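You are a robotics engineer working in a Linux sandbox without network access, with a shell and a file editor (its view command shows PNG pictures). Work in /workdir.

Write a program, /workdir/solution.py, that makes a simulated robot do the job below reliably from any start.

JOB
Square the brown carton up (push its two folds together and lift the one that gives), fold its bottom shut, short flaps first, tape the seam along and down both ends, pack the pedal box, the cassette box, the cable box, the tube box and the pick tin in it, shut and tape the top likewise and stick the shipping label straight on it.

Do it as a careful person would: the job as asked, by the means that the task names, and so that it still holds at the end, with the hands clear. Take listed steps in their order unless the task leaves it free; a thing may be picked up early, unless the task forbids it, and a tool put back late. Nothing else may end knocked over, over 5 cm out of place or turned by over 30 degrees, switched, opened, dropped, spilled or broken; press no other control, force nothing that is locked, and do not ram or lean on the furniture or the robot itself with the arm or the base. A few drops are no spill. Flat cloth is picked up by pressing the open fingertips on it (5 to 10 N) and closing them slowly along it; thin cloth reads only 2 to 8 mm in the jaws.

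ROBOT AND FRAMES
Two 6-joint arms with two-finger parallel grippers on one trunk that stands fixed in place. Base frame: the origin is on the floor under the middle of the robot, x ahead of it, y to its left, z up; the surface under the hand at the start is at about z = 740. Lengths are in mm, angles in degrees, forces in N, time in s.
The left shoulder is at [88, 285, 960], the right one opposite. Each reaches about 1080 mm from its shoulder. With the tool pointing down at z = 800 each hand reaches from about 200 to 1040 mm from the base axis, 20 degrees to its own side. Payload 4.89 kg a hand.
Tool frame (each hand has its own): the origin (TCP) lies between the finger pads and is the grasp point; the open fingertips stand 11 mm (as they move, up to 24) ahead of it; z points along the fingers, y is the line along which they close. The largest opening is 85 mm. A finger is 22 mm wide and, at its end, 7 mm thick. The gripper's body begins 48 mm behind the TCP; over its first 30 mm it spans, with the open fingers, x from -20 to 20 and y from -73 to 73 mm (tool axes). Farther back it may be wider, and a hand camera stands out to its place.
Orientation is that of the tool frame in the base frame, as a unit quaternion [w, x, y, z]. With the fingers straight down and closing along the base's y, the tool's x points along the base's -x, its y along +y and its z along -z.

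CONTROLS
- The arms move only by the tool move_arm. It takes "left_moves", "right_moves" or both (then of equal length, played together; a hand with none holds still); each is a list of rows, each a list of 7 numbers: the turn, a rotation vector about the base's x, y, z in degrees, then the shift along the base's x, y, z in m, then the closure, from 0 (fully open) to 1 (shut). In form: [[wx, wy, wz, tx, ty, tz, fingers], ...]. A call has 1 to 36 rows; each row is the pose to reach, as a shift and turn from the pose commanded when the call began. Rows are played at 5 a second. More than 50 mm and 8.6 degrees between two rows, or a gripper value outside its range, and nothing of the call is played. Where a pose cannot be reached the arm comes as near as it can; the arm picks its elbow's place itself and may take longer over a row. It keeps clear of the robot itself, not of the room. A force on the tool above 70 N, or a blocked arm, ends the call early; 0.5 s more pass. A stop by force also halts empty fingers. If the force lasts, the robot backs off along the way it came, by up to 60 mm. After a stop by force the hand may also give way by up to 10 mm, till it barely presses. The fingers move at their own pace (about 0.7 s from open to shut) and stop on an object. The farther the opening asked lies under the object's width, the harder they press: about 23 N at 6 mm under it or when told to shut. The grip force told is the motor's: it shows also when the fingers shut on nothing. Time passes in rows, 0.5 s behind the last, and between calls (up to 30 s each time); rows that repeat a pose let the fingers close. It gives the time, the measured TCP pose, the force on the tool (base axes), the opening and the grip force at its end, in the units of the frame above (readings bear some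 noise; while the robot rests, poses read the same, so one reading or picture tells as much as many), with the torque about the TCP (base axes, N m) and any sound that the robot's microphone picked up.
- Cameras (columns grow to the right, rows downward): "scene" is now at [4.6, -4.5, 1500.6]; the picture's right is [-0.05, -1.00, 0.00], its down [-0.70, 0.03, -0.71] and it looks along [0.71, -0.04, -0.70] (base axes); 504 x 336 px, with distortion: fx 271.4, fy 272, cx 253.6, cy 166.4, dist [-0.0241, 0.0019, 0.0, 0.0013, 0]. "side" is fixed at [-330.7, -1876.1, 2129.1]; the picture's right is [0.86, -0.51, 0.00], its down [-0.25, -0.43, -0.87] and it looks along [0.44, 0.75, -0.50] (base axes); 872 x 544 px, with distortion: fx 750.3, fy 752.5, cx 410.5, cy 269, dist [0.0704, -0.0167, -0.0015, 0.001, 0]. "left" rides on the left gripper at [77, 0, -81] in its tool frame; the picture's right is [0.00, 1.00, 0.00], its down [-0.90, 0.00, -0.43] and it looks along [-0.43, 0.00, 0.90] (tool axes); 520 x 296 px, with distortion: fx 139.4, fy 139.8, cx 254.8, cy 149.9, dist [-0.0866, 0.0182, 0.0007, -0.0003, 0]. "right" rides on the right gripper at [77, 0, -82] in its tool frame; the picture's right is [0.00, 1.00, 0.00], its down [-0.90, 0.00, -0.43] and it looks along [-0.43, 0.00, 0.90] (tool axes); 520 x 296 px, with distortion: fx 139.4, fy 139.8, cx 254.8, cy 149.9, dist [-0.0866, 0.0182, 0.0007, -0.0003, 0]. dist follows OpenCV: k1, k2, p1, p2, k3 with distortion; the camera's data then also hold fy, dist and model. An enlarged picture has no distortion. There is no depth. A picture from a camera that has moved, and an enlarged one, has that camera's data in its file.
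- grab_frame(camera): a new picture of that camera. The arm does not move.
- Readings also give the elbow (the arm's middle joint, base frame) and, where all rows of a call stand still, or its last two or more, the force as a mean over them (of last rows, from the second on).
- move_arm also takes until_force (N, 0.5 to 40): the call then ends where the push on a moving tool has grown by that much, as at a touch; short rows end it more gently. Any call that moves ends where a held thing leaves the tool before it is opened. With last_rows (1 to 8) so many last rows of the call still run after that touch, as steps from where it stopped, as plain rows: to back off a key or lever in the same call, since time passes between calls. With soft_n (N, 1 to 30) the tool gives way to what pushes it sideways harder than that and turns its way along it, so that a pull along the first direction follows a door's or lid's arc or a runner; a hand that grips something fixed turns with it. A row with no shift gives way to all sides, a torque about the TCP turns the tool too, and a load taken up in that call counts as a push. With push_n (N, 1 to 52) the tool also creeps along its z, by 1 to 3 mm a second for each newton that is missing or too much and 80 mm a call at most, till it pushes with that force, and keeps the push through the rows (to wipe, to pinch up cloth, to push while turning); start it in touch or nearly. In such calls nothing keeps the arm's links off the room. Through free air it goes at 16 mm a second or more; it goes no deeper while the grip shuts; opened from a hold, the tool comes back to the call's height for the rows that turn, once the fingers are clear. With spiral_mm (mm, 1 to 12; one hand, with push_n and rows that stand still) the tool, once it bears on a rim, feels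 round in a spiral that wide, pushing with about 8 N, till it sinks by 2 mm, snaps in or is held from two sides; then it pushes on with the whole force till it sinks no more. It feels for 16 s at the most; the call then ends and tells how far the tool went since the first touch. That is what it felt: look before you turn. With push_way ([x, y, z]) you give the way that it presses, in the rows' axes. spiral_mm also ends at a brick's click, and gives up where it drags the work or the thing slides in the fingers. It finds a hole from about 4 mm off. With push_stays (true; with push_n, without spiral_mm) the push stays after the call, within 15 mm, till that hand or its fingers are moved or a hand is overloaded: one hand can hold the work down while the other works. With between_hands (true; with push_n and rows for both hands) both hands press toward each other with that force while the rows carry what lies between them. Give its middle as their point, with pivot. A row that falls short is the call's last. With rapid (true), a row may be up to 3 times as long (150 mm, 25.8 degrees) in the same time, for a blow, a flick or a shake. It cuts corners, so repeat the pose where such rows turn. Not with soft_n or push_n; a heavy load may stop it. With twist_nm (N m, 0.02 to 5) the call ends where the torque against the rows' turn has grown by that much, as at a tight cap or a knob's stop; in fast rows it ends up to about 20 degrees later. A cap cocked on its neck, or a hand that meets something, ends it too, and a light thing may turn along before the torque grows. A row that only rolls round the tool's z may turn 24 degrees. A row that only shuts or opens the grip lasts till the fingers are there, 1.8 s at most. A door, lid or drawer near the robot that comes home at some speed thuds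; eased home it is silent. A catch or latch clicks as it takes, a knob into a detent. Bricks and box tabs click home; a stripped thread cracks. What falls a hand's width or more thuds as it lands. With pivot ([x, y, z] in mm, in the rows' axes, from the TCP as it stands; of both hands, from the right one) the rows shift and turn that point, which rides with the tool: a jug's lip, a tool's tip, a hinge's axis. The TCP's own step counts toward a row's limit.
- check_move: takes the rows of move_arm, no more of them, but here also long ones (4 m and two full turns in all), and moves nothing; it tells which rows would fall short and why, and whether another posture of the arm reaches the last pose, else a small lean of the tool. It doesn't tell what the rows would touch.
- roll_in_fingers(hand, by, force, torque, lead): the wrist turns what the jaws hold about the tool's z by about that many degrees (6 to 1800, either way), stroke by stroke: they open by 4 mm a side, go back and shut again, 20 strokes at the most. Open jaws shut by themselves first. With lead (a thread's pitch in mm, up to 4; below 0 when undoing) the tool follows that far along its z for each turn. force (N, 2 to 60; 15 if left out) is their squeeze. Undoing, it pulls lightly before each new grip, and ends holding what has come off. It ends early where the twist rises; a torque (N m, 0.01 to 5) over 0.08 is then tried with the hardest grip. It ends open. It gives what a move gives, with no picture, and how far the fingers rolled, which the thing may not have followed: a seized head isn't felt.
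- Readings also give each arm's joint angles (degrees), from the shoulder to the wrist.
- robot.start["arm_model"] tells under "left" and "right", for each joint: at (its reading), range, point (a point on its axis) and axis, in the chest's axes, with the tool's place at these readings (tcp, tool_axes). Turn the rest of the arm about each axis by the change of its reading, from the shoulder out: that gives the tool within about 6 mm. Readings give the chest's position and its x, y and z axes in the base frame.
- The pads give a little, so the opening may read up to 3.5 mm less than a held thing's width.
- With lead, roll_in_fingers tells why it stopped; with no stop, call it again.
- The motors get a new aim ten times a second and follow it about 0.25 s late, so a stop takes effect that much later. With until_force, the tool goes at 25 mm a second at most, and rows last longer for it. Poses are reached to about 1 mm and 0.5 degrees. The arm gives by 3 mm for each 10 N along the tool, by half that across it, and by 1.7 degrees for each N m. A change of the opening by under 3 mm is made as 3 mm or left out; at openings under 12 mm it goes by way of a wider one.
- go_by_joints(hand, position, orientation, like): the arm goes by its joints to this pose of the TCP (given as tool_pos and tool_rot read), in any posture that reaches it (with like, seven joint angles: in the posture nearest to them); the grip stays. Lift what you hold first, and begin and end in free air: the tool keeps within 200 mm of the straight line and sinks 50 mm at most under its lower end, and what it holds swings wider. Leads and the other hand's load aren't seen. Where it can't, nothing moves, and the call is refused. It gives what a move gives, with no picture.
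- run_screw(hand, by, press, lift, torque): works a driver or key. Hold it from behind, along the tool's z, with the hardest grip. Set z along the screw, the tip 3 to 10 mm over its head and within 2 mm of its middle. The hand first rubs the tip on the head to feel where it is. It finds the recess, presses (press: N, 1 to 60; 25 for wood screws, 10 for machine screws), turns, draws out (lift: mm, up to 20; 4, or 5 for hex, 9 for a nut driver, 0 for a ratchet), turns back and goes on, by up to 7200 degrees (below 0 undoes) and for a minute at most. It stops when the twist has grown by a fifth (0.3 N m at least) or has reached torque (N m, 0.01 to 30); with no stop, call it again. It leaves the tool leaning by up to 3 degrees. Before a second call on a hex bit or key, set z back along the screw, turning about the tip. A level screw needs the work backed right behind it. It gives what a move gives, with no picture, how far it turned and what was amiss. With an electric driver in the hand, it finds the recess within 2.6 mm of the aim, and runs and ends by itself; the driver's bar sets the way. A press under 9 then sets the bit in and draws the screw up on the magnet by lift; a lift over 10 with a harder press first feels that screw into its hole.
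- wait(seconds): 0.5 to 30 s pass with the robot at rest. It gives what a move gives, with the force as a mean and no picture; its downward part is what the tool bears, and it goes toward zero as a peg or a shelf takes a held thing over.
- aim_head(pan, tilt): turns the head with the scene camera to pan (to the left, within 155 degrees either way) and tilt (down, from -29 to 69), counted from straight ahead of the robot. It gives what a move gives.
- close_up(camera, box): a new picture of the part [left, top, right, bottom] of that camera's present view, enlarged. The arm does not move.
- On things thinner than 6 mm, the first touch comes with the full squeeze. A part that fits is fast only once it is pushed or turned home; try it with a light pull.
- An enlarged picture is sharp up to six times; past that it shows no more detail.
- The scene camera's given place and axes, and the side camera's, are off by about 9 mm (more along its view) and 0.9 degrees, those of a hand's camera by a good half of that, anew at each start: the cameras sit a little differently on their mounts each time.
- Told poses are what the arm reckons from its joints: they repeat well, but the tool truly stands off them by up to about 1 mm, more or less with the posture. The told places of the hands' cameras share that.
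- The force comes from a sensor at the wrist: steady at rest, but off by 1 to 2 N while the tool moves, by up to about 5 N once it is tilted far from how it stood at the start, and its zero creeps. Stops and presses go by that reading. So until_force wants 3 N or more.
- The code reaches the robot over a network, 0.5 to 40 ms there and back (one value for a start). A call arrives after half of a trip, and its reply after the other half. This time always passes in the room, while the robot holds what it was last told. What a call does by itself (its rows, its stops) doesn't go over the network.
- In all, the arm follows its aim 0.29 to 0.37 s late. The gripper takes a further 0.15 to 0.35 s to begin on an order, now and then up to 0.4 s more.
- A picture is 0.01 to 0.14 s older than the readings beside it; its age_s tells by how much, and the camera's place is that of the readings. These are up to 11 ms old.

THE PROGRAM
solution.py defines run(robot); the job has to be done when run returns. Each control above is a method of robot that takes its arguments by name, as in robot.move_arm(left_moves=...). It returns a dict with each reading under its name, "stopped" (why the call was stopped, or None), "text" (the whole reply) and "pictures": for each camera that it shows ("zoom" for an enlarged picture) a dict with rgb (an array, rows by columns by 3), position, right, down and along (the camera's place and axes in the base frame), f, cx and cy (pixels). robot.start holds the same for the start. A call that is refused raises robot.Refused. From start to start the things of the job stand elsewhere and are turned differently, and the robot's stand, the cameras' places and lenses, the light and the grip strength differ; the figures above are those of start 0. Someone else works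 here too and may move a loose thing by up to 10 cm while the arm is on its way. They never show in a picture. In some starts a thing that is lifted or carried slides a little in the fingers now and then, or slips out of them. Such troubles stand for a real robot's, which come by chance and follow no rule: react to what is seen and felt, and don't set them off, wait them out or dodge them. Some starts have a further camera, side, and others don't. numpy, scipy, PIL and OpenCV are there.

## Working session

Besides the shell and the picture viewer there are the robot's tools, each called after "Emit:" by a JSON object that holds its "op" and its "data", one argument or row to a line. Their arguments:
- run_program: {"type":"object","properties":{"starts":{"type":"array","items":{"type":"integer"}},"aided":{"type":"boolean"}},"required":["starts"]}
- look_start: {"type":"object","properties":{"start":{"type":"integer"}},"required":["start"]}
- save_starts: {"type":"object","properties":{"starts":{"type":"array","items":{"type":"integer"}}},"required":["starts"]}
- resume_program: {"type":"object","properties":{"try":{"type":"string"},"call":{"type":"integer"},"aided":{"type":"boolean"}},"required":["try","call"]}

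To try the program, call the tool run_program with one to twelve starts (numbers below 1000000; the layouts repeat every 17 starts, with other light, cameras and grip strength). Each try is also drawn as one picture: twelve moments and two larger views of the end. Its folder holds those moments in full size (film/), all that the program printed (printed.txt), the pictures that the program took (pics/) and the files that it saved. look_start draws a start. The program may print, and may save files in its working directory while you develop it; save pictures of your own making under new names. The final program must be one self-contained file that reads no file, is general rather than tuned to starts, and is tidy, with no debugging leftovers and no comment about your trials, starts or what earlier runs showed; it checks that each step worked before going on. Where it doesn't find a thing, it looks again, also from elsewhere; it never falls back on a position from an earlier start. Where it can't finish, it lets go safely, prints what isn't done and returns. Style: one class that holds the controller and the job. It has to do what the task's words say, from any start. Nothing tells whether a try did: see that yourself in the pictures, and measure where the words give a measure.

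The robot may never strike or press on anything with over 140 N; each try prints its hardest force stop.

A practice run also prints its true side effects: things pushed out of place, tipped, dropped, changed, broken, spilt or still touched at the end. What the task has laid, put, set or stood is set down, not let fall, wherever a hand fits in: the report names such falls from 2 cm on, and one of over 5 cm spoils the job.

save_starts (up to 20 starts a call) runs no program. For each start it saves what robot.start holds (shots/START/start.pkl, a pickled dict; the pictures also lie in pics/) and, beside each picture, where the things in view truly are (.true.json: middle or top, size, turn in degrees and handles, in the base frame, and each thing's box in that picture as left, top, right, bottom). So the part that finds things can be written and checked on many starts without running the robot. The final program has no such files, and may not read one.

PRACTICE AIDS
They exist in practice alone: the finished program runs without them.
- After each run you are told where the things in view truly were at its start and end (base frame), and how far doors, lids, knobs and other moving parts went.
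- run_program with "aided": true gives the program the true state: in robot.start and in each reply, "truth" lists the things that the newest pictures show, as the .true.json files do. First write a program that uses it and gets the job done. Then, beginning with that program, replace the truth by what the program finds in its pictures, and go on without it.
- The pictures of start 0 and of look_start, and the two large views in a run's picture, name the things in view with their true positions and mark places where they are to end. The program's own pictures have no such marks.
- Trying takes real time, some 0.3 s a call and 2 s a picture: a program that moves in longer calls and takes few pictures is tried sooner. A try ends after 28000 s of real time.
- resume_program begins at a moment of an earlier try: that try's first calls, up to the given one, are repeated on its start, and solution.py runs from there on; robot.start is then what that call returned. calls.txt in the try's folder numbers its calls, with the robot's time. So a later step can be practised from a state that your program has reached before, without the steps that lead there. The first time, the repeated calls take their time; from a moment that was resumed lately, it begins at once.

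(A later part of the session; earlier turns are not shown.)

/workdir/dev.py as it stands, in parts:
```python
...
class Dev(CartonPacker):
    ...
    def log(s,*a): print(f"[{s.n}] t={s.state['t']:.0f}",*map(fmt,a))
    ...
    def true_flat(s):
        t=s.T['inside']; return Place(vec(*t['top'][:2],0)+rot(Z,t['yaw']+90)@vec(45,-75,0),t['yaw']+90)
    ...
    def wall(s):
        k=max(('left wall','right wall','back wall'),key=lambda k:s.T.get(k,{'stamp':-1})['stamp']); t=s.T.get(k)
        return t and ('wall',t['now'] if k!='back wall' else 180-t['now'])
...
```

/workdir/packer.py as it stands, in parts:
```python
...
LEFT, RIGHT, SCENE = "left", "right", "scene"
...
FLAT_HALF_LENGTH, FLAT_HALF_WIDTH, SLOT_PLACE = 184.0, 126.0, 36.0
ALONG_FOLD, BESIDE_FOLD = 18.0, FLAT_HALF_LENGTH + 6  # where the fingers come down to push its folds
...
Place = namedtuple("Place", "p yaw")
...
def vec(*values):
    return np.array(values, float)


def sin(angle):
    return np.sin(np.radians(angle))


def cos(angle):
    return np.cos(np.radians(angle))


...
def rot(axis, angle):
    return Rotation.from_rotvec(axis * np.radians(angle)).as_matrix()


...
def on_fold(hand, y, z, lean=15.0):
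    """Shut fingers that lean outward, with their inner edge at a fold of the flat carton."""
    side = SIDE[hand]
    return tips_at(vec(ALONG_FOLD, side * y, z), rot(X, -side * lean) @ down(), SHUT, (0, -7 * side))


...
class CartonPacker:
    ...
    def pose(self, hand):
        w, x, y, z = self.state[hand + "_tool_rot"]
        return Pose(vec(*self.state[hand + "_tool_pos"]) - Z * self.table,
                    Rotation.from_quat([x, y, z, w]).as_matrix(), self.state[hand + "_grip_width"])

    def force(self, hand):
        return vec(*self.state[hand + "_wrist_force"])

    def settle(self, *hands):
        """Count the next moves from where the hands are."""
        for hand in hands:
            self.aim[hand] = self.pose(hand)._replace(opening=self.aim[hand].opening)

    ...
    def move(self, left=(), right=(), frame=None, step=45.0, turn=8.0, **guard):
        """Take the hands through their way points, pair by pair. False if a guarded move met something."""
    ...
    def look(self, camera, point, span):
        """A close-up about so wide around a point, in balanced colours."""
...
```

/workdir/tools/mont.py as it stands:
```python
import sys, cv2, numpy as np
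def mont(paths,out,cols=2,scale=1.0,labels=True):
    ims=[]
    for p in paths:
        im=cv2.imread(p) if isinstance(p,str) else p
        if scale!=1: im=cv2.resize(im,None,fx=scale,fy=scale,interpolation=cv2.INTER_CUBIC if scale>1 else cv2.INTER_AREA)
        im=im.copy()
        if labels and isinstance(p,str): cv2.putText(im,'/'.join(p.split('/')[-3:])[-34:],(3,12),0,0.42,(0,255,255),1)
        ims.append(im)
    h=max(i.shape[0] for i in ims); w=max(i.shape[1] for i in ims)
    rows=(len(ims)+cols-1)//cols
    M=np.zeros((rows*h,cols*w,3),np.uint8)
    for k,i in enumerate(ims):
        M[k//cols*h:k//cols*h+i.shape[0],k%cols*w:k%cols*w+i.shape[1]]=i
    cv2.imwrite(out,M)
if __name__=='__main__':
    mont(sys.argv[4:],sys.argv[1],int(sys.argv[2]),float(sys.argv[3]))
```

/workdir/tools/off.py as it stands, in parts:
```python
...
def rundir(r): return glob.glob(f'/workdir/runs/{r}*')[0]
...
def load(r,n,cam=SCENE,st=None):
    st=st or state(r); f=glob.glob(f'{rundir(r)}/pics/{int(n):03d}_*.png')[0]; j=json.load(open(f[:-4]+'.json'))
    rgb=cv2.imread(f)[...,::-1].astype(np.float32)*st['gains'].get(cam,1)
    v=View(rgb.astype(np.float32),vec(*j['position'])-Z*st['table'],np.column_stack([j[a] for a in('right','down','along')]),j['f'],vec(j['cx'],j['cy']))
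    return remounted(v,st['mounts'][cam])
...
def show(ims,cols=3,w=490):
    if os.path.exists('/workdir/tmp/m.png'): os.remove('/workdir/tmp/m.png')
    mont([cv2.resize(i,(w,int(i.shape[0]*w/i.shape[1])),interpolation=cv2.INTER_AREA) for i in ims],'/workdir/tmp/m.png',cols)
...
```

```bash
cd /workdir && cat src/2_robot.py
```

```text
class CartonPacker:
    """The controller of both arms, and the job. Whatever goes wrong is raised as a RuntimeError."""

    def __init__(self, robot):
        self.robot, self.state, self.heard = robot, robot.start, ""
        self.table = 740.0
        self.aim = {hand: self.pose(hand) for hand in SIDE}
        self.loads, self.hold, self.fallen = {}, None, set()
        self.lenses, self.gains = {}, {}
        self.mounts = {camera: np.zeros(6) for camera in (SCENE, LEFT, RIGHT)}
        self.boxes = {}  # the items as seen from above, in the carton's frame
        self.places, self.work_spot, self.turning_spot = {}, None, None
        self.gun_home, self.first_hub, self.tape_cut = None, None, False
        self.level, self.height = 0.0, 0.0  # of the standing carton: its walls' middle and their top
        self.sights = {item.name: Sight(lambda view, _, item=item: spot_item(without_tools(view, self.places), item),
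                                        300, 0.72, LEFT, 450) for item in ITEMS}
        self.sights.update({
            LABEL: Sight(lambda view, _: spot_block(view, "white", LABEL_SIZE, LABEL_LEVEL), 340, 0.75, RIGHT, -450),
            GUN: Sight(lambda view, _: spot_gun(view, self.places.get(GUN)), 560, 0.6, RIGHT, -300),
            FLAT: Sight(spot_flat_carton, 620, 0.4, RIGHT, 0),
            CARTON: Sight(self.spot_carton, 560, 0.5, RIGHT, 0)})

    # -------------------------------------------------------------------------------------- motion

    def call(self, control, **arguments):
        try:
            reply = getattr(self.robot, control)(**arguments)
        except self.robot.Refused as refusal:
            raise RuntimeError(f"{control} was refused: {refusal}") from refusal
        if "left_tool_pos" in reply:
            self.state = reply
        self.heard += " ".join(row for row in reply["text"].splitlines() if "heard" in row)
        return reply

    def pose(self, hand):
        w, x, y, z = self.state[hand + "_tool_rot"]
        return Pose(vec(*self.state[hand + "_tool_pos"]) - Z * self.table,
                    Rotation.from_quat([x, y, z, w]).as_matrix(), self.state[hand + "_grip_width"])

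    def force(self, hand):
        return vec(*self.state[hand + "_wrist_force"])

    def settle(self, *hands):
        """Count the next moves from where the hands are."""
        for hand in hands:
            self.aim[hand] = self.pose(hand)._replace(opening=self.aim[hand].opening)

    def rows(self, hand, poses):
        p, R, _ = self.aim[hand]
        return [[*rotvec(pose.R @ R.T).tolist(), *((pose.p - p) / 1000).tolist(),
                 float(np.clip(1 - pose.opening / OPEN, 0, 1))] for pose in poses]

    def move(self, left=(), right=(), frame=None, step=45.0, turn=8.0, **guard):
        """Take the hands through their way points, pair by pair. False if a guarded move met something."""
        ways = {hand: [placed(frame, pose) for pose in way] for hand, way in ((LEFT, left), (RIGHT, right)) if way}
        paths = {hand: [self.aim[hand]] for hand in ways}
        for index in range(max(map(len, ways.values()))):
            legs = {hand: (paths[hand][-1], completed(way[min(index, len(way) - 1)], paths[hand][-1]))
                    for hand, way in ways.items()}
            count = int(np.ceil(max(max(distance(*leg) / step, angle_between(*leg) / turn, 1)
                                    for leg in legs.values()) - 1e-6))
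            for hand, leg in legs.items():
                paths[hand] += [between(*leg, (row + 1) / count) for row in range(count)]
        for first in range(1, max(map(len, paths.values())), 36):
            stopped = self.send({hand: path[first:first + 36] for hand, path in paths.items()}, guard)
            self.check_loads(stopped or "")
            if stopped and "left the tool" in stopped:
                # Fingers that only rested on something have come off it.
                row = first + int(re.search(r"row (\d+)", stopped)[1]) - 1
                return self.move(**{hand: path[row:] for hand, path in paths.items()}, step=step, turn=turn, **guard)
            if stopped and guard:
                return False
            if stopped:
                raise RuntimeError(stopped)
        return True

    def send(self, paths, guard):
        """One call of move_arm; gives why it was stopped, if it was."""
        rows = {hand + "_moves": self.rows(hand, path) for hand, path in paths.items()}
        stopped = self.call("move_arm", **rows, **guard)["stopped"]
        self.aim.update({hand: path[-1] for hand, path in paths.items()})
        if stopped:
            # A stop also relaxes a resting hand that presses on something.
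            resting = {hand: self.aim[hand] for hand in SIDE.keys() - paths}
            self.settle(LEFT, RIGHT)
            for hand, aim in resting.items():
                if distance(self.aim[hand], aim) > 3:
                    self.call("move_arm", **{hand + "_moves": self.rows(hand, [aim])})
                    self.aim[hand] = aim
        if any(distance(self.pose(hand), self.aim[hand]) > 15 or angle_between(self.pose(hand), self.aim[hand]) > 6
               for hand in paths):
            self.settle(*paths)
            raise RuntimeError("a pose is out of reach")
        return stopped

    def check_loads(self, stopped):
        for hand in list(self.loads):
            told = "left the tool" in stopped and f"{hand} hand" in stopped
            if told or self.pose(hand).opening < self.aim[hand].opening + 2:
                self.fallen.add(self.loads[hand].name)
                raise RuntimeError(f"the {self.loads.pop(hand).name} slipped out of the fingers")

    def in_reach(self, hand, way):
        return "every row is in reach" in self.call("check_move", **{hand + "_moves": self.rows(hand, way)})["text"]

    def go(self, hand, *way, **options):
        return self.move(**{hand: way}, **options)

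    def off(self, hand, shift):
        """The hand's present aim, shifted."""
        return shifted(self.aim[hand], shift)

    def grip(self, opening, *hands):
        self.move(**{hand: [Pose(opening=opening)] * 4 for hand in hands})

    def let_go(self, hand, opening):
        self.loads.pop(hand, None)
        self.grip(opening, hand)

    def bear(self, hand, direction, force, unloaded, stiffness, travel):
        """Shift the hand along a direction until it pushes with about that force; gives the shift."""
        shift = 0.0
        for _ in range(4):
            missing = force - (unloaded - self.force(hand)) @ direction
            change = np.clip(shift + missing / stiffness, -travel, travel) - shift
            if abs(missing) < 0.15 * force or abs(change) < 0.3:
                break
            self.go(hand, self.off(hand, direction * change), Pose())
            shift += change
        return shift

    def park(self, *hands):
        """Up, as far as the arms reach, and out of the scene camera's way."""
        with suppress(RuntimeError):
            self.move(**{hand: [self.off(hand, Z * np.clip(TRAVEL - 40 - self.aim[hand].p[2], 0, 80))]
                         for hand in hands})
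        ways = {}
        for hand in hands:
            (p, R, _), roll = self.aim[hand], self.state[hand + "_joint angles"][-1]
            unwinding = [Pose(R=R @ rot(Z, -roll / 2))] if abs(roll) > 130 else []
            ways[hand] = [Pose(reachable(hand, p, max(p[2], TRAVEL - 40), R)), *unwinding,
                          Pose(vec(600, 560 * SIDE[hand], TRAVEL + 30), down()), Pose()]
        self.move(**ways)
        self.settle(*hands)

    def put_back(self, hand):
        """Set what the hand carries down where it was taken from."""
        rest, up = self.loads[hand].rest, self.off(hand, Z * np.clip(TRAVEL + 100 - self.aim[hand].p[2], 0, 130))
        self.go(hand, up, Pose(reachable(hand, rest.p, max(up.p[2], TRAVEL + 30))), Pose(rest.p + Z * 160, rest.R))
        self.lower_load(hand)

    def lower_load(self, hand):
        rest = self.loads[hand].rest
        if self.go(hand, Pose(rest.p + Z * 40), step=20, until_force=12):
            self.go(hand, Pose(rest.p - Z * 15), step=5, until_force=4)
        self.let_go(hand, rest.opening)
        self.go(hand, self.off(hand, Z * 100))

    def withdraw(self, hand):
        with suppress(RuntimeError):
            if hand in self.loads:
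                self.put_back(hand)
        with suppress(RuntimeError):
            self.park(hand)

    def release(self, *hands):
        """Set down whatever these hands hold, and take them clear."""
        if self.hold:
            apart, self.hold = rot(Z, self.hold.yaw) @ Y, None
            self.move(**{hand: [self.off(hand, -Z * 35)] for hand in SIDE}, step=8, until_force=6)
            self.move(**{hand: [self.off(hand, apart * 30 * SIDE[hand])] for hand in SIDE}, step=6)
        for hand in sorted(hands, key=lambda hand: -self.aim[hand].p[2]):
            if hand not in self.loads:
                self.grip(min(OPEN, self.pose(hand).opening + 16), hand)
            self.withdraw(hand)
            if hand in self.loads:
                self.withdraw(hand)

    def attempt(self, step, *arguments, tries=3, hands=(LEFT, RIGHT)):
        """Do a step; if it fails, take the hands clear and do it again."""
        for _ in range(tries - 1):
            try:
                return step(*arguments)
            except RuntimeError as trouble:
                print(f"Trying again: {trouble}.")
                self.release(*hands)
        return step(*arguments)

    # ------------------------------------------------------------------------------------- looking

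    def view_of(self, picture):
        return View(picture["rgb"].astype(np.float32), vec(*picture["position"]) - Z * self.table,
                    np.column_stack([picture[axis] for axis in ("right", "down", "along")]),
                    picture["f"], vec(picture["cx"], picture["cy"]))

    def look(self, camera, point, span):
        """A close-up about so wide around a point, in balanced colours."""
        if camera != SCENE or camera not in self.lenses:
            self.lenses[camera] = self.view_of(self.call("grab_frame", camera=camera)["pictures"][camera])
        whole = remounted(self.lenses[camera], self.mounts[camera])
        size = vec(*whole.rgb.shape[1::-1])
        half = size / 2 * min(1.0, whole.f * span / max(1.0, (point - whole.origin) @ whole.axes[:, 2]) / size[0])
        middle = np.clip(project(whole, point), half, size - half)
        box = [round(edge) for edge in (*(middle - half), *(middle + half))]
        view = self.view_of(self.call("close_up", camera=camera, box=box)["pictures"]["zoom"])
        wood = view.rgb[coloured(view.rgb, "wood")]
        if camera not in self.gains and len(wood) > 5000:
            self.gains[camera] = (WOOD / np.median(wood, 0)).astype(np.float32)
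        return remounted(view._replace(rgb=view.rgb * self.gains.get(camera, 1)), self.mounts[camera])

    def glance(self, name, camera=SCENE, point=None, width=0):
        """One look for a thing, by default where it was last; its place or None."""
        spot, span, least_fit, _, _ = self.sights[name]
        point = self.places[name].p if point is None else point
        found = spot(self.look(camera, point, max(width, span)), point)
        if found and width > span:
            found = spot(self.look(camera, found.place.p, span), found.place.p)
        return found.place if found and found.fit > least_fit else None

    def find(self, name):
        """Look for a thing where it was last, then all over the table, then with a hand's camera."""
        _, _, _, hand, first = self.sights[name]
        last = [self.places[name].p] if name in self.places else []
        points = last + search_areas(first)
        looks = [(SCENE, point, 0) for point in last] + [(SCENE, point, 700) for point in points]
        for camera, point, width in looks + [(hand, point, 700) for point in points[:4]]:
            if camera == hand:
                self.park(hand)
                self.go(hand, Pose(reachable(hand, point, TRAVEL + 30), opening=OPEN), Pose())
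            place = self.glance(name, camera, point, width)
            if place:
                self.places[name] = place
                return place
        raise RuntimeError(f"the {name} is nowhere to be seen")

    def recheck(self, name):
        """A look past the hands; gives the thing's known place, unless it is seen to have moved."""
        seen = self.glance(name)
        if seen and not same_place(seen, self.places[name]):
            self.places[name] = seen
        return self.places[name]

    def approach(self, name, hover, *hands):
        """Bring hands near a thing that has just been found, anew if it is moved meanwhile; gives its place."""
        for _ in range(4):
            place = self.places[name]
            hover(place)
            seen = self.glance(name)
            if seen and same_place(seen, place):
                return place
            self.park(*hands)
            if same_place(self.find(name), place):
                hover(self.places[name])
                return self.places[name]
        raise RuntimeError(f"the {name} does not stay in its place")

    def spot_carton(self, view, point):
        """The erected carton, as high as it stands now."""
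        near = Place(vec(*point[:2], self.height / 2), self.places[CARTON].yaw)
        size = (2 * HALF_WIDTH, 2 * HALF_LENGTH, self.height)
        found = spot_box(view, near, size, 24, 6)
        if found.fit < 0.75:
            elsewhere = spot_box(view, near, size, 114, 30)
            found = elsewhere if elsewhere.fit > found.fit + 0.1 else found
        return found._replace(place=Place(vec(*found.place.p[:2], 0), found.place.yaw))

    def survey(self):
        """Get the cameras and the table's height right."""
        self.park(LEFT, RIGHT)
        self.call("aim_head", pan=0, tilt=46)
        self.look(SCENE, MIDDLE, 900)
        self.find(GUN)
        self.calibrate()
        if abs(self.feel_table()) > 3:
            self.calibrate()

    def feel_table(self):
        """Correct the table's height by a light touch beside the flat carton; gives the correction."""
        carton, (room, _, edge) = self.find(FLAT), self.map_table()
        spots = at(carton, outline(FLAT_HALF_WIDTH + 40, FLAT_HALF_LENGTH + 40, 10))
        stretch = np.min([np.linalg.norm(spots - shoulder, axis=1) for shoulder in SHOULDER.values()], 0)
        spots = spots[(spots[:, 0] > edge + 30) & (stretch < 860)]
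        spot = spots[np.argmax(np.minimum(room(spots), 90) - np.linalg.norm(spots - MIDDLE, axis=1) / 3)]
        hand = LEFT if spot[1] > 0 else RIGHT
        self.go(hand, tips_at(reachable(hand, spot, 200), down()), tips_at(spot + Z * 60, down()), Pose())
        unloaded = self.force(hand)
        if self.go(hand, tips_at(spot - Z * 40, down()), step=10, until_force=4):
            raise RuntimeError("the table was not felt")
        self.bear(hand, -Z, 5, unloaded, 1.5, 8)
        correction = self.pose(hand).p[2] - tip_reach(SHUT)
        self.park(hand)
        self.table += correction
        self.settle(LEFT, RIGHT)
        self.lenses.clear()
        return correction

    def map_table(self):
        """How far points are from all things but the carton, and from the tall ones; the table's front edge."""
        gun, label = self.find(GUN), self.find(LABEL)
        discs = [(at(gun, (x, 0, 0)), 14) for x in range(-55, 80, 15)]
        discs += [(at(gun, GUN_HUB), 55), (at(gun, GUN_ROLLER), 20), (label.p, 85)]
        view = self.look(SCENE, MIDDLE, 1100)
        tall = np.any([coloured(view.rgb, colour) for colour in COLOURS], 0)
        return (room_around(view, tall | coloured(view.rgb, "white"), discs), room_around(view, tall, discs),
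                front_edge(view))

    def landmarks(self):
        """Printed level patches for each hand's camera, as the scene camera sees them."""
        label = self.find(LABEL)
        return {LEFT: [(shifted(self.find(item.name), Z * item.size[2] / 2), vec(*item.size[:2]) / 2 - 3)
                       for item in ITEMS],
                RIGHT: [(Place(at(label, (x, 0, 0)), label.yaw), vec(30, 40)) for x in (-35, 35)]}

    def calibrate(self):
        """Find how the cameras sit on their mounts, by comparing their views of the same print."""
        self.mounts = {camera: np.zeros(6) for camera in self.mounts}
        marks, spans = self.landmarks(), {LEFT: 400, RIGHT: 300}
        middles = {hand: np.mean([patch.p for patch, _ in marks[hand]], 0) for hand in SIDE}
        anchors = {hand: self.look(SCENE, middles[hand], spans[hand]) for hand in SIDE}
        views = {hand: [] for hand in SIDE}
        for yaw, height, aside in ((-90, 220, 60), (0, 170, 0), (90, 120, -30)):
            self.move(**{hand: [Pose(reachable(hand, middle - down(yaw) @ vec(50, aside, 0), middle[2] + height),
                                     down(yaw), OPEN), Pose()] for hand, middle in middles.items()})
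            for hand in SIDE:
                views[hand].append(self.look(hand, middles[hand], spans[hand] * (height + 100) / 280))
        self.park(LEFT, RIGHT)
        again = self.landmarks()
        if any(distance(old[0], new[0]) > 6 for hand in SIDE for old, new in zip(marks[hand], again[hand])):
            raise RuntimeError("something was moved while the cameras were compared")
        mounts = mount_errors(marks, anchors, views)
        if not mounts:
            raise RuntimeError("the cameras do not agree")
        self.mounts = mounts
```

```bash
cd /workdir && ls runs/121_start142/pics | sed -n 1,70p | tr '\n' ' '; ls runs/121_start142; python3 - <<'E'
import sys; sys.path.insert(0,'tools')
from off import *
d=rundir('121_start142')
ims=[cv2.imread(glob.glob(d+f'/pics/{n:03d}_*.png')[0]) for n in (79,82,101,102)]
show(ims,2,700)
E
```

```text
000_left.json 000_left.png 000_right.json 000_right.png 000_scene.json 000_scene.png 000_side.json 000_side.png 005_scene.json 005_scene.png 006_zoom.json 006_zoom.png 007_zoom.json 007_zoom.png 008_zoom.json 008_zoom.png 009_zoom.json 009_zoom.png 010_zoom.json 010_zoom.png 011_zoom.json 011_zoom.png 012_zoom.json 012_zoom.png 013_zoom.json 013_zoom.png 014_zoom.json 014_zoom.png 015_zoom.json 015_zoom.png 016_zoom.json 016_zoom.png 017_zoom.json 017_zoom.png 018_zoom.json 018_zoom.png 019_zoom.json 019_zoom.png 020_zoom.json 020_zoom.png 021_zoom.json 021_zoom.png 022_zoom.json 022_zoom.png 024_left.json 024_left.png 025_zoom.json 025_zoom.png 026_right.json 026_right.png 027_zoom.json 027_zoom.png 030_left.json 030_left.png 031_zoom.json 031_zoom.png 032_right.json 032_right.png 033_zoom.json 033_zoom.png 035_left.json 035_left.png 036_zoom.json 036_zoom.png 037_right.json 037_right.png 038_zoom.json 038_zoom.png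 042_zoom.json 042_zoom.png calls.txt
film
film.png
pics
printed.txt
solution.py
```

View /workdir/tmp/m.png

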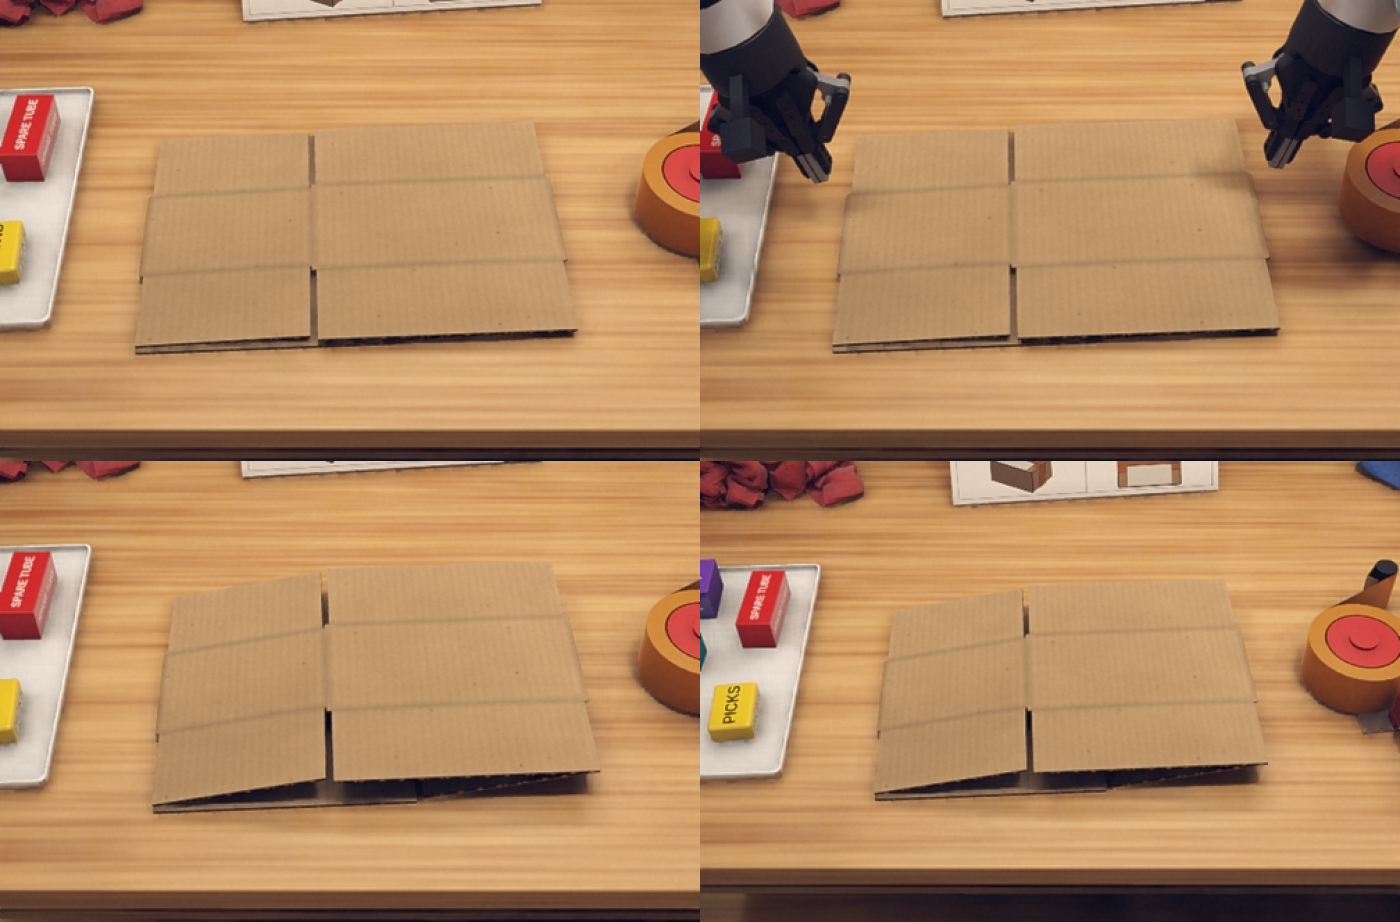

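```bash
cd /workdir && cat > solution.py <<'E'
import sys; sys.path.insert(0,"/workdir")
from dev import *
def run(robot):
    print(robot.start['text'][:1500])
    s=Dev(robot)
    s.log(s.pose(LEFT).p,s.pose(RIGHT).p,s.force(LEFT),s.force(RIGHT))
    v=s.look(SCENE,vec(705,0,20),600); cv2.imwrite('a.png',bgr(v) if 0 else v.rgb[...,::-1].clip(0,255))
    s.look(RIGHT,vec(705,-170,20),300); s.look(LEFT,vec(705,170,0),300)
    for k,t in s.T.items():
        if 'wall' in k or 'inside' in k: print(k,{a:b for a,b in t.items() if a not in('box','name')})
E
```

```text
(no output)
```

Emit:
{"op": "resume_program", "data": {
  "try": "121_start142",
  "call": 77,
  "aided": true
}}

```text
start 142: the program ran to its end; ended at 68 s after 6 calls; force stops 0; side effects: none; picture: runs/122_start142/film.png
truly, at the start (base frame, mm): pedal box middle [823.0, 439.0, 764.0], turned -84.0 degrees; brown carton inside top [602.0, 55.0, 818.0], turned -71.0 degrees; cassette box middle [733.0, 435.0, 780.0], turned -89.0 degrees; cable box middle [637.0, 440.0, 759.0], turned -83.0 degrees; tube box middle [798.0, 326.0, 762.0], turned 1.0 degrees; pick tin middle [658.0, 326.0, 755.0], turned 7.0 degrees; shipping label middle [697.0, -521.0, 815.0], turned -63.0 degrees; brown carton back bottom flap middle [608.0, -102.0, 751.0], turned to 0.0 degrees (shut 90.0, open 0.0); brown carton right bottom flap middle [623.0, -134.0, 744.0], turned to -0.0 degrees (shut 90.0, open 0.0); brown carton back wall middle [692.0, -73.0, 751.0], turned to 178.0 degrees (shut 90.0, open 0.0); brown carton front bottom flap middle [560.0, 40.0, 742.0], turned to 0.0 degrees (shut 90.0, open 0.0); brown carton right wall middle [703.0, -107.0, 744.0], turned to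 2.0 degrees (shut 90.0, open 0.0); brown carton left bottom flap middle [552.0, 75.0, 748.0], turned to 0.0 degrees (shut 90.0, open 0.0); brown carton left wall middle [633.0, 102.0, 748.0], turned to 2.0 degrees (shut 90.0, open 0.0); brown carton back top flap middle [776.0, -45.0, 751.0], turned to 0.0 degrees (shut 90.0, open 0.0); brown carton right top flap middle [784.0, -79.0, 744.0], turned to -0.0 degrees (shut 90.0, open 0.0)
truly, at the end (base frame, mm): brown carton middle [693.0, 82.0, 742.0], turned -87.0 degrees; pedal box middle [823.0, 439.0, 764.0], turned -84.0 degrees; brown carton inside top [648.0, 80.0, 818.0], turned -87.0 degrees; cassette box middle [733.0, 435.0, 780.0], turned -89.0 degrees; cable box middle [637.0, 440.0, 759.0], turned -83.0 degrees; tube box middle [798.0, 326.0, 762.0], turned 1.0 degrees; pick tin middle [658.0, 326.0, 755.0], turned 7.0 degrees; shipping label middle [697.0, -521.0, 815.0], turned -63.0 degrees; brown carton left wall middle [691.0, 119.0, 759.0], turned to 10.5 degrees (shut 90.0, open 0.0); brown carton left top flap middle [776.0, 123.0, 759.0], turned to 0.0 degrees (shut 90.0, open 0.0); brown carton right wall middle [703.0, -102.0, 755.0], turned to 10.5 degrees (shut 90.0, open 0.0); brown carton left bottom flap middle [606.0, 114.0, 759.0], turned to 0.0 degrees (shut 90.0, open 0.0); brown carton front top flap middle [782.0, 87.0, 742.0], turned to 0.1 degrees (shut 90.0, open 0.0); brown carton back wall middle [701.0, -65.0, 773.0], turned to 169.5 degrees (shut 90.0, open 0.0); brown carton right top flap middle [788.0, -97.0, 755.0], turned to -0.0 degrees (shut 90.0, open 0.0); brown carton back top flap middle [790.0, -60.0, 773.0], turned to -0.0 degrees (shut 90.0, open 0.0)
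truly, parts that move: brown carton back bottom flap turns from 90 (shut) to 0 (open) degrees: 0 at the start, 0 to 0 on the way, 0 at the end; brown carton right bottom flap turns from 90 (shut) to 0 (open) degrees: -0 at the start, -0 to -0 on the way, 0 at the end; brown carton back wall turns from 90 (shut) to 0 (open) degrees: 178 at the start, 169.5 to 178 on the way, 169.5 at the end; brown carton front bottom flap turns from 90 (shut) to 0 (open) degrees: 0 at the start, 0 to 0 on the way, 0 at the end; brown carton right wall turns from 90 (shut) to 0 (open) degrees: 2 at the start, 2 to 10.5 on the way, 10.5 at the end; brown carton left bottom flap turns from 90 (shut) to 0 (open) degrees: 0 at the start, 0 to 0 on the way, 0 at the end; brown carton left wall turns from 90 (shut) to 0 (open) degrees: 2 at the start, 2 to 10.5 on the way, 10.5 at the end; brown carton back top flap turns from 90 (shut) to 0 (open) degrees: 0 at the start, 0 to 0 on the way, -0 at the end
t: 68.2
left_tool_pos: [708.6, 207.3, 764.5]
left_tool_rot: [0.002, -0.026, 0.993, -0.114]
left_wrist_force: [0.1, -0.5, 0.1]
left_wrist_torque: [0.09, 0.01, -0.03]
left_grip_width: 0.0
left_grip_force: 20.3
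left_joint angles: [2.1, 41.1, 0.0, 95.0, 137.1, 76.9, 5.2]
left_elbow: [339.1, 403.1, 1280.1]
right_tool_pos: [728.0, -168.4, 867.8]
right_tool_rot: [-0.007, -0.025, 0.982, 0.188]
right_wrist_force: [-0.6, -2.1, -0.7]
right_wrist_torque: [0.29, -0.12, -0.04]
right_grip_width: 0.0
right_grip_force: 18.2
right_joint angles: [2.4, 35.9, 0.0, 86.6, 122.1, 68.3, -0.6]
right_elbow: [309.0, -403.1, 1304.1]
left joints allow a turn about the tool's z of: [180.0, -170.0]
right joints allow a turn about the tool's z of: [170.0, -170.0]
chest position: [0.2, -0.2, 960.0]
chest axes: [[1.0, -0.0001, -0.0001], [0.0001, 1.0, 0.0001], [0.0001, -0.0001, 1.0]]
head pan, tilt: [0.0, 46.1]
stopped in row 15 (left hand): the force on the tool changed by as much as was asked; the commanded pose now lies on the row's line, as far along as the tool got
[0] t=68 [708.6 207.3  24.5] [ 728.  -168.4  127.8] [ 0.1 -0.5  0.1] [-0.6 -2.1 -0.7]
[ WARN:0@58.080] global loadsave.cpp:1063 imwrite_ Unsupported depth image for selected encoder is fallbacked to CV_8U.
inside {'top': [648.0, 80.0, 818.0], 'size': [208.0, 138.0], 'yaw': -87.0, 'stamp': 6}
left wall {'centre': [691.0, 119.0, 759.0], 'moves': 'turns', 'axis': [-1.0, -0.05, 0.0], 'pivot': [695.0, 45.0, 771.0], 'now': 10.5, 'shut_open': [90.0, 0.0], 'stamp': 6}
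right wall {'centre': [703.0, -102.0, 755.0], 'moves': 'turns', 'axis': [-1.0, -0.05, 0.0], 'pivot': [699.0, -28.0, 743.0], 'now': 10.5, 'shut_open': [90.0, 0.0], 'stamp': 6}
back wall {'centre': [701.0, -65.0, 773.0], 'moves': 'turns', 'axis': [-1.0, -0.05, 0.0], 'pivot': [707.0, -175.0, 771.0], 'now': 169.5, 'shut_open': [90.0, 0.0], 'stamp': 6}
```

```bash
cd /workdir && cat > solution.py <<'E'
import sys; sys.path.insert(0,"/workdir")
from dev import *
def flat_from(s):
    L,R=s.pose(LEFT),s.pose(RIGHT); a,b=on_fold(LEFT,BESIDE_FOLD,7),on_fold(RIGHT,BESIDE_FOLD,7)
    d=L.p-R.p; yaw=np.degrees(np.arctan2(-d[0],d[1])); m=(L.p+R.p)/2-rot(Z,yaw)@((a.p+b.p)/2)
    s.table+=m[2]; s.settle(LEFT,RIGHT); print('table',s.table)
    return Place(vec(*m[:2],0),yaw)
def run(robot):
    s=Dev(robot); flat=flat_from(s)
    s.look(SCENE,vec(705,0,20),600); s.log('flat',flat,s.true_flat())
    s.move([on_fold(LEFT, y, 4) for y in (BESIDE_FOLD, FLAT_HALF_LENGTH - 2)],
                  [on_fold(RIGHT, y, 7) for y in (BESIDE_FOLD, FLAT_HALF_LENGTH - 2)], flat, step=4)
    firmness=0
    def rep(tag):
        s.look(SCENE,vec(705,0,20),600)
        s.log(tag,s.force(LEFT),s.force(RIGHT),s.wall(),s.true_flat(),(s.pose(LEFT).p-s.aim[LEFT].p),(s.pose(RIGHT).p-s.aim[RIGHT].p))
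    rep('in')
    for angle, squeeze in ((8, 4 + firmness), (16, 8 + firmness), (26, 4), (35, 2), (45, 1.5), (55, 1), (65, 0),(75, 0), (90, 0)):
        y, lean = FLAT_HALF_LENGTH - 74 * (1 - cos(angle)) - squeeze, np.interp(angle, (45, 85), (15, 40))
        ok=s.move([on_fold(LEFT, y, 4 + 14 * (sin(lean) - sin(15)), lean)],[on_fold(RIGHT, y, 2 + 148 * sin(angle), np.interp(angle, (35, 90), (15, 60)))],flat,step=10,until_force=32)
        rep(f'{angle} {ok}')
        if not ok: break
E
```

```text
(no output)
```

Emit:
{"op": "resume_program", "data": {
  "try": "121_start142",
  "call": 75,
  "aided": true
}}

```text
start 142: the program ran to its end; ended at 76 s after 22 calls; force stops 0; side effects: wj carton right is still touched; wj carton left is still touched; picture: runs/123_start142/film.png
truly, at the start (base frame, mm): pedal box middle [823.0, 439.0, 764.0], turned -84.0 degrees; brown carton inside top [602.0, 55.0, 818.0], turned -71.0 degrees; cassette box middle [733.0, 435.0, 780.0], turned -89.0 degrees; cable box middle [637.0, 440.0, 759.0], turned -83.0 degrees; tube box middle [798.0, 326.0, 762.0], turned 1.0 degrees; pick tin middle [658.0, 326.0, 755.0], turned 7.0 degrees; shipping label middle [697.0, -521.0, 815.0], turned -63.0 degrees; brown carton back bottom flap middle [608.0, -102.0, 751.0], turned to 0.0 degrees (shut 90.0, open 0.0); brown carton right bottom flap middle [623.0, -134.0, 744.0], turned to -0.0 degrees (shut 90.0, open 0.0); brown carton back wall middle [692.0, -73.0, 751.0], turned to 178.0 degrees (shut 90.0, open 0.0); brown carton front bottom flap middle [560.0, 40.0, 742.0], turned to 0.0 degrees (shut 90.0, open 0.0); brown carton right wall middle [703.0, -107.0, 744.0], turned to 2.0 degrees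 (shut 90.0, open 0.0); brown carton left bottom flap middle [552.0, 75.0, 748.0], turned to 0.0 degrees (shut 90.0, open 0.0); brown carton left wall middle [633.0, 102.0, 748.0], turned to 2.0 degrees (shut 90.0, open 0.0); brown carton back top flap middle [776.0, -45.0, 751.0], turned to 0.0 degrees (shut 90.0, open 0.0); brown carton right top flap middle [784.0, -79.0, 744.0], turned to -0.0 degrees (shut 90.0, open 0.0)
truly, at the end (base frame, mm): brown carton middle [696.0, 17.0, 742.0], turned -87.0 degrees; pedal box middle [823.0, 439.0, 764.0], turned -84.0 degrees; brown carton inside top [651.0, 15.0, 819.0], turned -87.0 degrees; cassette box middle [733.0, 435.0, 780.0], turned -89.0 degrees; cable box middle [637.0, 440.0, 759.0], turned -83.0 degrees; tube box middle [798.0, 326.0, 762.0], turned 1.0 degrees; pick tin middle [658.0, 326.0, 755.0], turned 7.0 degrees; shipping label middle [697.0, -521.0, 815.0], turned -63.0 degrees; brown carton left wall middle [690.0, 130.0, 819.0], turned to 90.9 degrees (shut 90.0, open 0.0); brown carton right wall middle [701.0, -93.0, 820.0], turned to 90.9 degrees (shut 90.0, open 0.0); brown carton left top flap middle [775.0, 134.0, 819.0], turned to 0.0 degrees (shut 90.0, open 0.0); brown carton right top flap middle [786.0, -89.0, 819.0], turned to 0.0 degrees (shut 90.0, open 0.0); brown carton left bottom flap middle [605.0, 126.0, 819.0], turned to 0.0 degrees (shut 90.0, open 0.0); brown carton right bottom flap middle [616.0, -97.0, 819.0], turned to 0.0 degrees (shut 90.0, open 0.0); brown carton back wall middle [695.0, 20.0, 896.0], turned to 89.1 degrees (shut 90.0, open 0.0); brown carton front top flap middle [784.0, 21.0, 742.0], turned to 0.1 degrees (shut 90.0, open 0.0)
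truly, parts that move: brown carton back bottom flap turns from 90 (shut) to 0 (open) degrees: 0 at the start, 0 to 0 on the way, 0 at the end; brown carton right bottom flap turns from 90 (shut) to 0 (open) degrees: -0 at the start, -0 to -0 on the way, 0 at the end; brown carton back wall turns from 90 (shut) to 0 (open) degrees: 178 at the start, 89.1 to 178 on the way, 89.1 at the end; brown carton front bottom flap turns from 90 (shut) to 0 (open) degrees: 0 at the start, 0 to 0 on the way, 0 at the end; brown carton right wall turns from 90 (shut) to 0 (open) degrees: 2 at the start, 2 to 90.9 on the way, 90.9 at the end; brown carton left bottom flap turns from 90 (shut) to 0 (open) degrees: 0 at the start, 0 to 0 on the way, 0 at the end; brown carton left wall turns from 90 (shut) to 0 (open) degrees: 2 at the start, 2 to 90.9 on the way, 90.9 at the end; brown carton back top flap turns from 90 (shut) to 0 (open) degrees: 0 at the start, 0 to 0 on the way, 0 at the end
table 738.3701193545938
[2] t=62 flat (699,19,2.8) (697,18,3.0)
[4] t=63 in [-0.6  6.1  0.7] [-0.3 -8.6  0.1] (wall 2.0) (696,20,3.0) [-0.1  2.8  0.6] [ 0.2 -2.5 -0.2]
[6] t=65 8 True [-1.1 12.1  2.2] [ -0.4 -12.8  -0.2] (wall 2.0) (697,23,3.0) [0.4 4.8 0.8] [ 0.2 -4.7 -0.2]
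[8] t=66 16 True [-1.3 24.   1.7] [  0.  -23.7   1.8] (wall 2.1) (697,28,3.0) [-0.1  9.4  0.8] [ 1.2 -8.8  1.7]
[10] t=68 26 True [-1.7 20.5 -0.1] [  0.2 -20.1   2.3] (wall 2.1) (696,32,3.0) [0.3 8.3 0.8] [ 1.  -7.6  1.1]
[12] t=69 35 True [-2.9 25.5  1.8] [  0.2 -23.6   4.1] (wall 2.1) (696,35,3.0) [-0.2  9.8  0.7] [ 1.  -8.8  2.3]
[14] t=71 45 True [0.  5.9 0.3] [-1.  -6.9  1. ] (wall 44.8) (697,-3,3.0) [-0.3  2.6  0.6] [-0.2 -2.8  0.1]
[16] t=72 55 True [-0.8  2.4 -1.6] [-1.1 -5.7 -0.7] (wall 55.2) (698,-14,3.0) [-0.7  1.4 -0.1] [-0.3 -1.1  0.5]
[18] t=74 65 True [-0.1  1.9 -1.2] [-1.4 -6.3 -0.5] (wall 64.7) (698,-26,3.0) [-0.1  1.2  0.4] [-0.  -1.2 -0.2]
[20] t=75 75 True [0.  2.5 0.2] [-1.9 -6.8 -1.1] (wall 74.0) (699,-37,3.0) [-0.6  0.8  0.4] [-0.1 -1.1  0.4]
[22] t=76 90 True [-0.4  2.3  1.8] [-2.2 -7.6 -0.9] (wall 90.9) (700,-58,3.0) [-0.1  0.9  0.7] [-0.3 -0.4 -0.2]
```

```bash
cd /workdir; grep -l "flat err" runs/*/notes.txt | wc -l; python3 - <<'E'
import glob,pickle
import sys; sys.path.insert(0,'/workdir')
import packer, numpy as np
r=[]
for f in sorted(glob.glob('/workdir/runs/*/state0.pkl'))[-60:]:
    try: r.append((f.split('/')[-2],round(pickle.load(open(f,'rb'))['table'],1)))
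    except Exception as e: pass
print(r)
E
```

```text
64
[('061_start44', np.float64(739.8)), ('066_start40', np.float64(739.8)), ('066_start43', np.float64(739.5)), ('066_start48', np.float64(739.8)), ('072_start43', np.float64(739.5)), ('072_start45', np.float64(739.8)), ('072_start46', np.float64(739.9)), ('072_start47', np.float64(739.9)), ('072_start49', np.float64(740.2)), ('072_start50', np.float64(739.3)), ('092_start51', np.float64(739.7)), ('092_start55', np.float64(739.8)), ('092_start56', np.float64(739.4)), ('092_start57', np.float64(739.7)), ('092_start58', np.float64(739.9)), ('092_start60', np.float64(739.4)), ('094_start24', np.float64(739.6)), ('094_start45', np.float64(739.6)), ('094_start46', np.float64(739.8)), ('094_start55', np.float64(739.8)), ('094_start57', np.float64(739.7)), ('094_start58', np.float64(739.9)), ('095_start61', np.float64(739.7)), ('095_start62', np.float64(739.8)), ('095_start63', np.float64(739.7)), ('095_start64', np.float64(740.0)), ('095_start66', np.float64(740.1)), ('095_start67', np.float64(740.0)), ('095_start68', np.float64(740.1)), ('096_start61', np.float64(739.7)), ('096_start62', np.float64(739.8)), ('096_start63', np.float64(739.9)), ('096_start64', np.float64(740.0)), ('096_start65', np.float64(739.5)), ('096_start66', np.float64(740.1)), ('096_start67', np.float64(739.8)), ('096_start69', np.float64(739.1)), ('097_start70', np.float64(739.9)), ('097_start71', np.float64(739.7)), ('097_start72', np.float64(739.6)), ('097_start73', np.float64(739.9)), ('097_start74', np.float64(739.6)), ('097_start75', np.float64(739.5)), ('097_start76', np.float64(739.5)), ('097_start77', np.float64(739.5)), ('097_start78', np.float64(739.8)), ('097_start79', np.float64(740.0)), ('100_start88', np.float64(740.1)), ('107_start90',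 np.float64(739.6)), ('107_start91', np.float64(738.8)), ('107_start94', np.float64(739.7)), ('110_start115', np.float64(739.6)), ('112_start106', np.float64(739.8)), ('112_start108', np.float64(739.8)), ('112_start109', np.float64(739.6)), ('112_start110', np.float64(739.9)), ('112_start111', np.float64(739.9)), ('112_start115', np.float64(739.6)), ('115_start123', np.float64(739.9)), ('115_start131', np.float64(739.8))]
```

```bash
cd /workdir && echo 0 > tmp/counter && cat > solution.py <<'E'
import sys; sys.path.insert(0,"/workdir")
from dev import *
CASES=[(739.7,4,7),(739.7,5.5,7),(739.7,7,7),(739.7,8.5,7),(739.7,4,10),(737.5,4,7)]
def flat_from(s):
    L,R=s.pose(LEFT),s.pose(RIGHT); a,b=on_fold(LEFT,BESIDE_FOLD,7),on_fold(RIGHT,BESIDE_FOLD,7)
    d=L.p-R.p; yaw=np.degrees(np.arctan2(-d[0],d[1])); m=(L.p+R.p)/2-rot(Z,yaw)@((a.p+b.p)/2)
    return Place(vec(*m[:2],0),yaw)
def run(robot):
    k=int(open('/workdir/tmp/counter').read()); open('/workdir/tmp/counter','w').write(str(k+1))
    table,zl,zr=CASES[k]; print('case',CASES[k])
    s=Dev(robot); flat=flat_from(s); s.table=table; s.settle(LEFT,RIGHT)
    s.move([on_fold(LEFT, y, zl) for y in (BESIDE_FOLD, FLAT_HALF_LENGTH - 2)],
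                  [on_fold(RIGHT, y, zr) for y in (BESIDE_FOLD, FLAT_HALF_LENGTH - 2)], flat, step=4)
    A=(2,8,16,26,35,45,55,65,75,90); S=(2,4,8,4,2,1.5,1,0,0,0); out=[]
    for angle in (5,8,11,13.5,16,21,26,30,35,38,41,45,48,51,55,65,75,90):
        y, lean = FLAT_HALF_LENGTH - 74 * (1 - cos(angle)) - np.interp(angle,A,S), np.interp(angle, (45, 85), (15, 40))
        ok=s.move([on_fold(LEFT, y, zl + 14 * (sin(lean) - sin(15)), lean)],[on_fold(RIGHT, y, zr-5 + 148 * sin(angle), np.interp(angle, (35, 90), (15, 60)))],flat,step=10)
        out.append(f'{angle}:{s.force(LEFT)[1]:.0f}/{s.force(LEFT)[2]:.0f}')
    print(' '.join(out))
E
```

```text
(no output)
```

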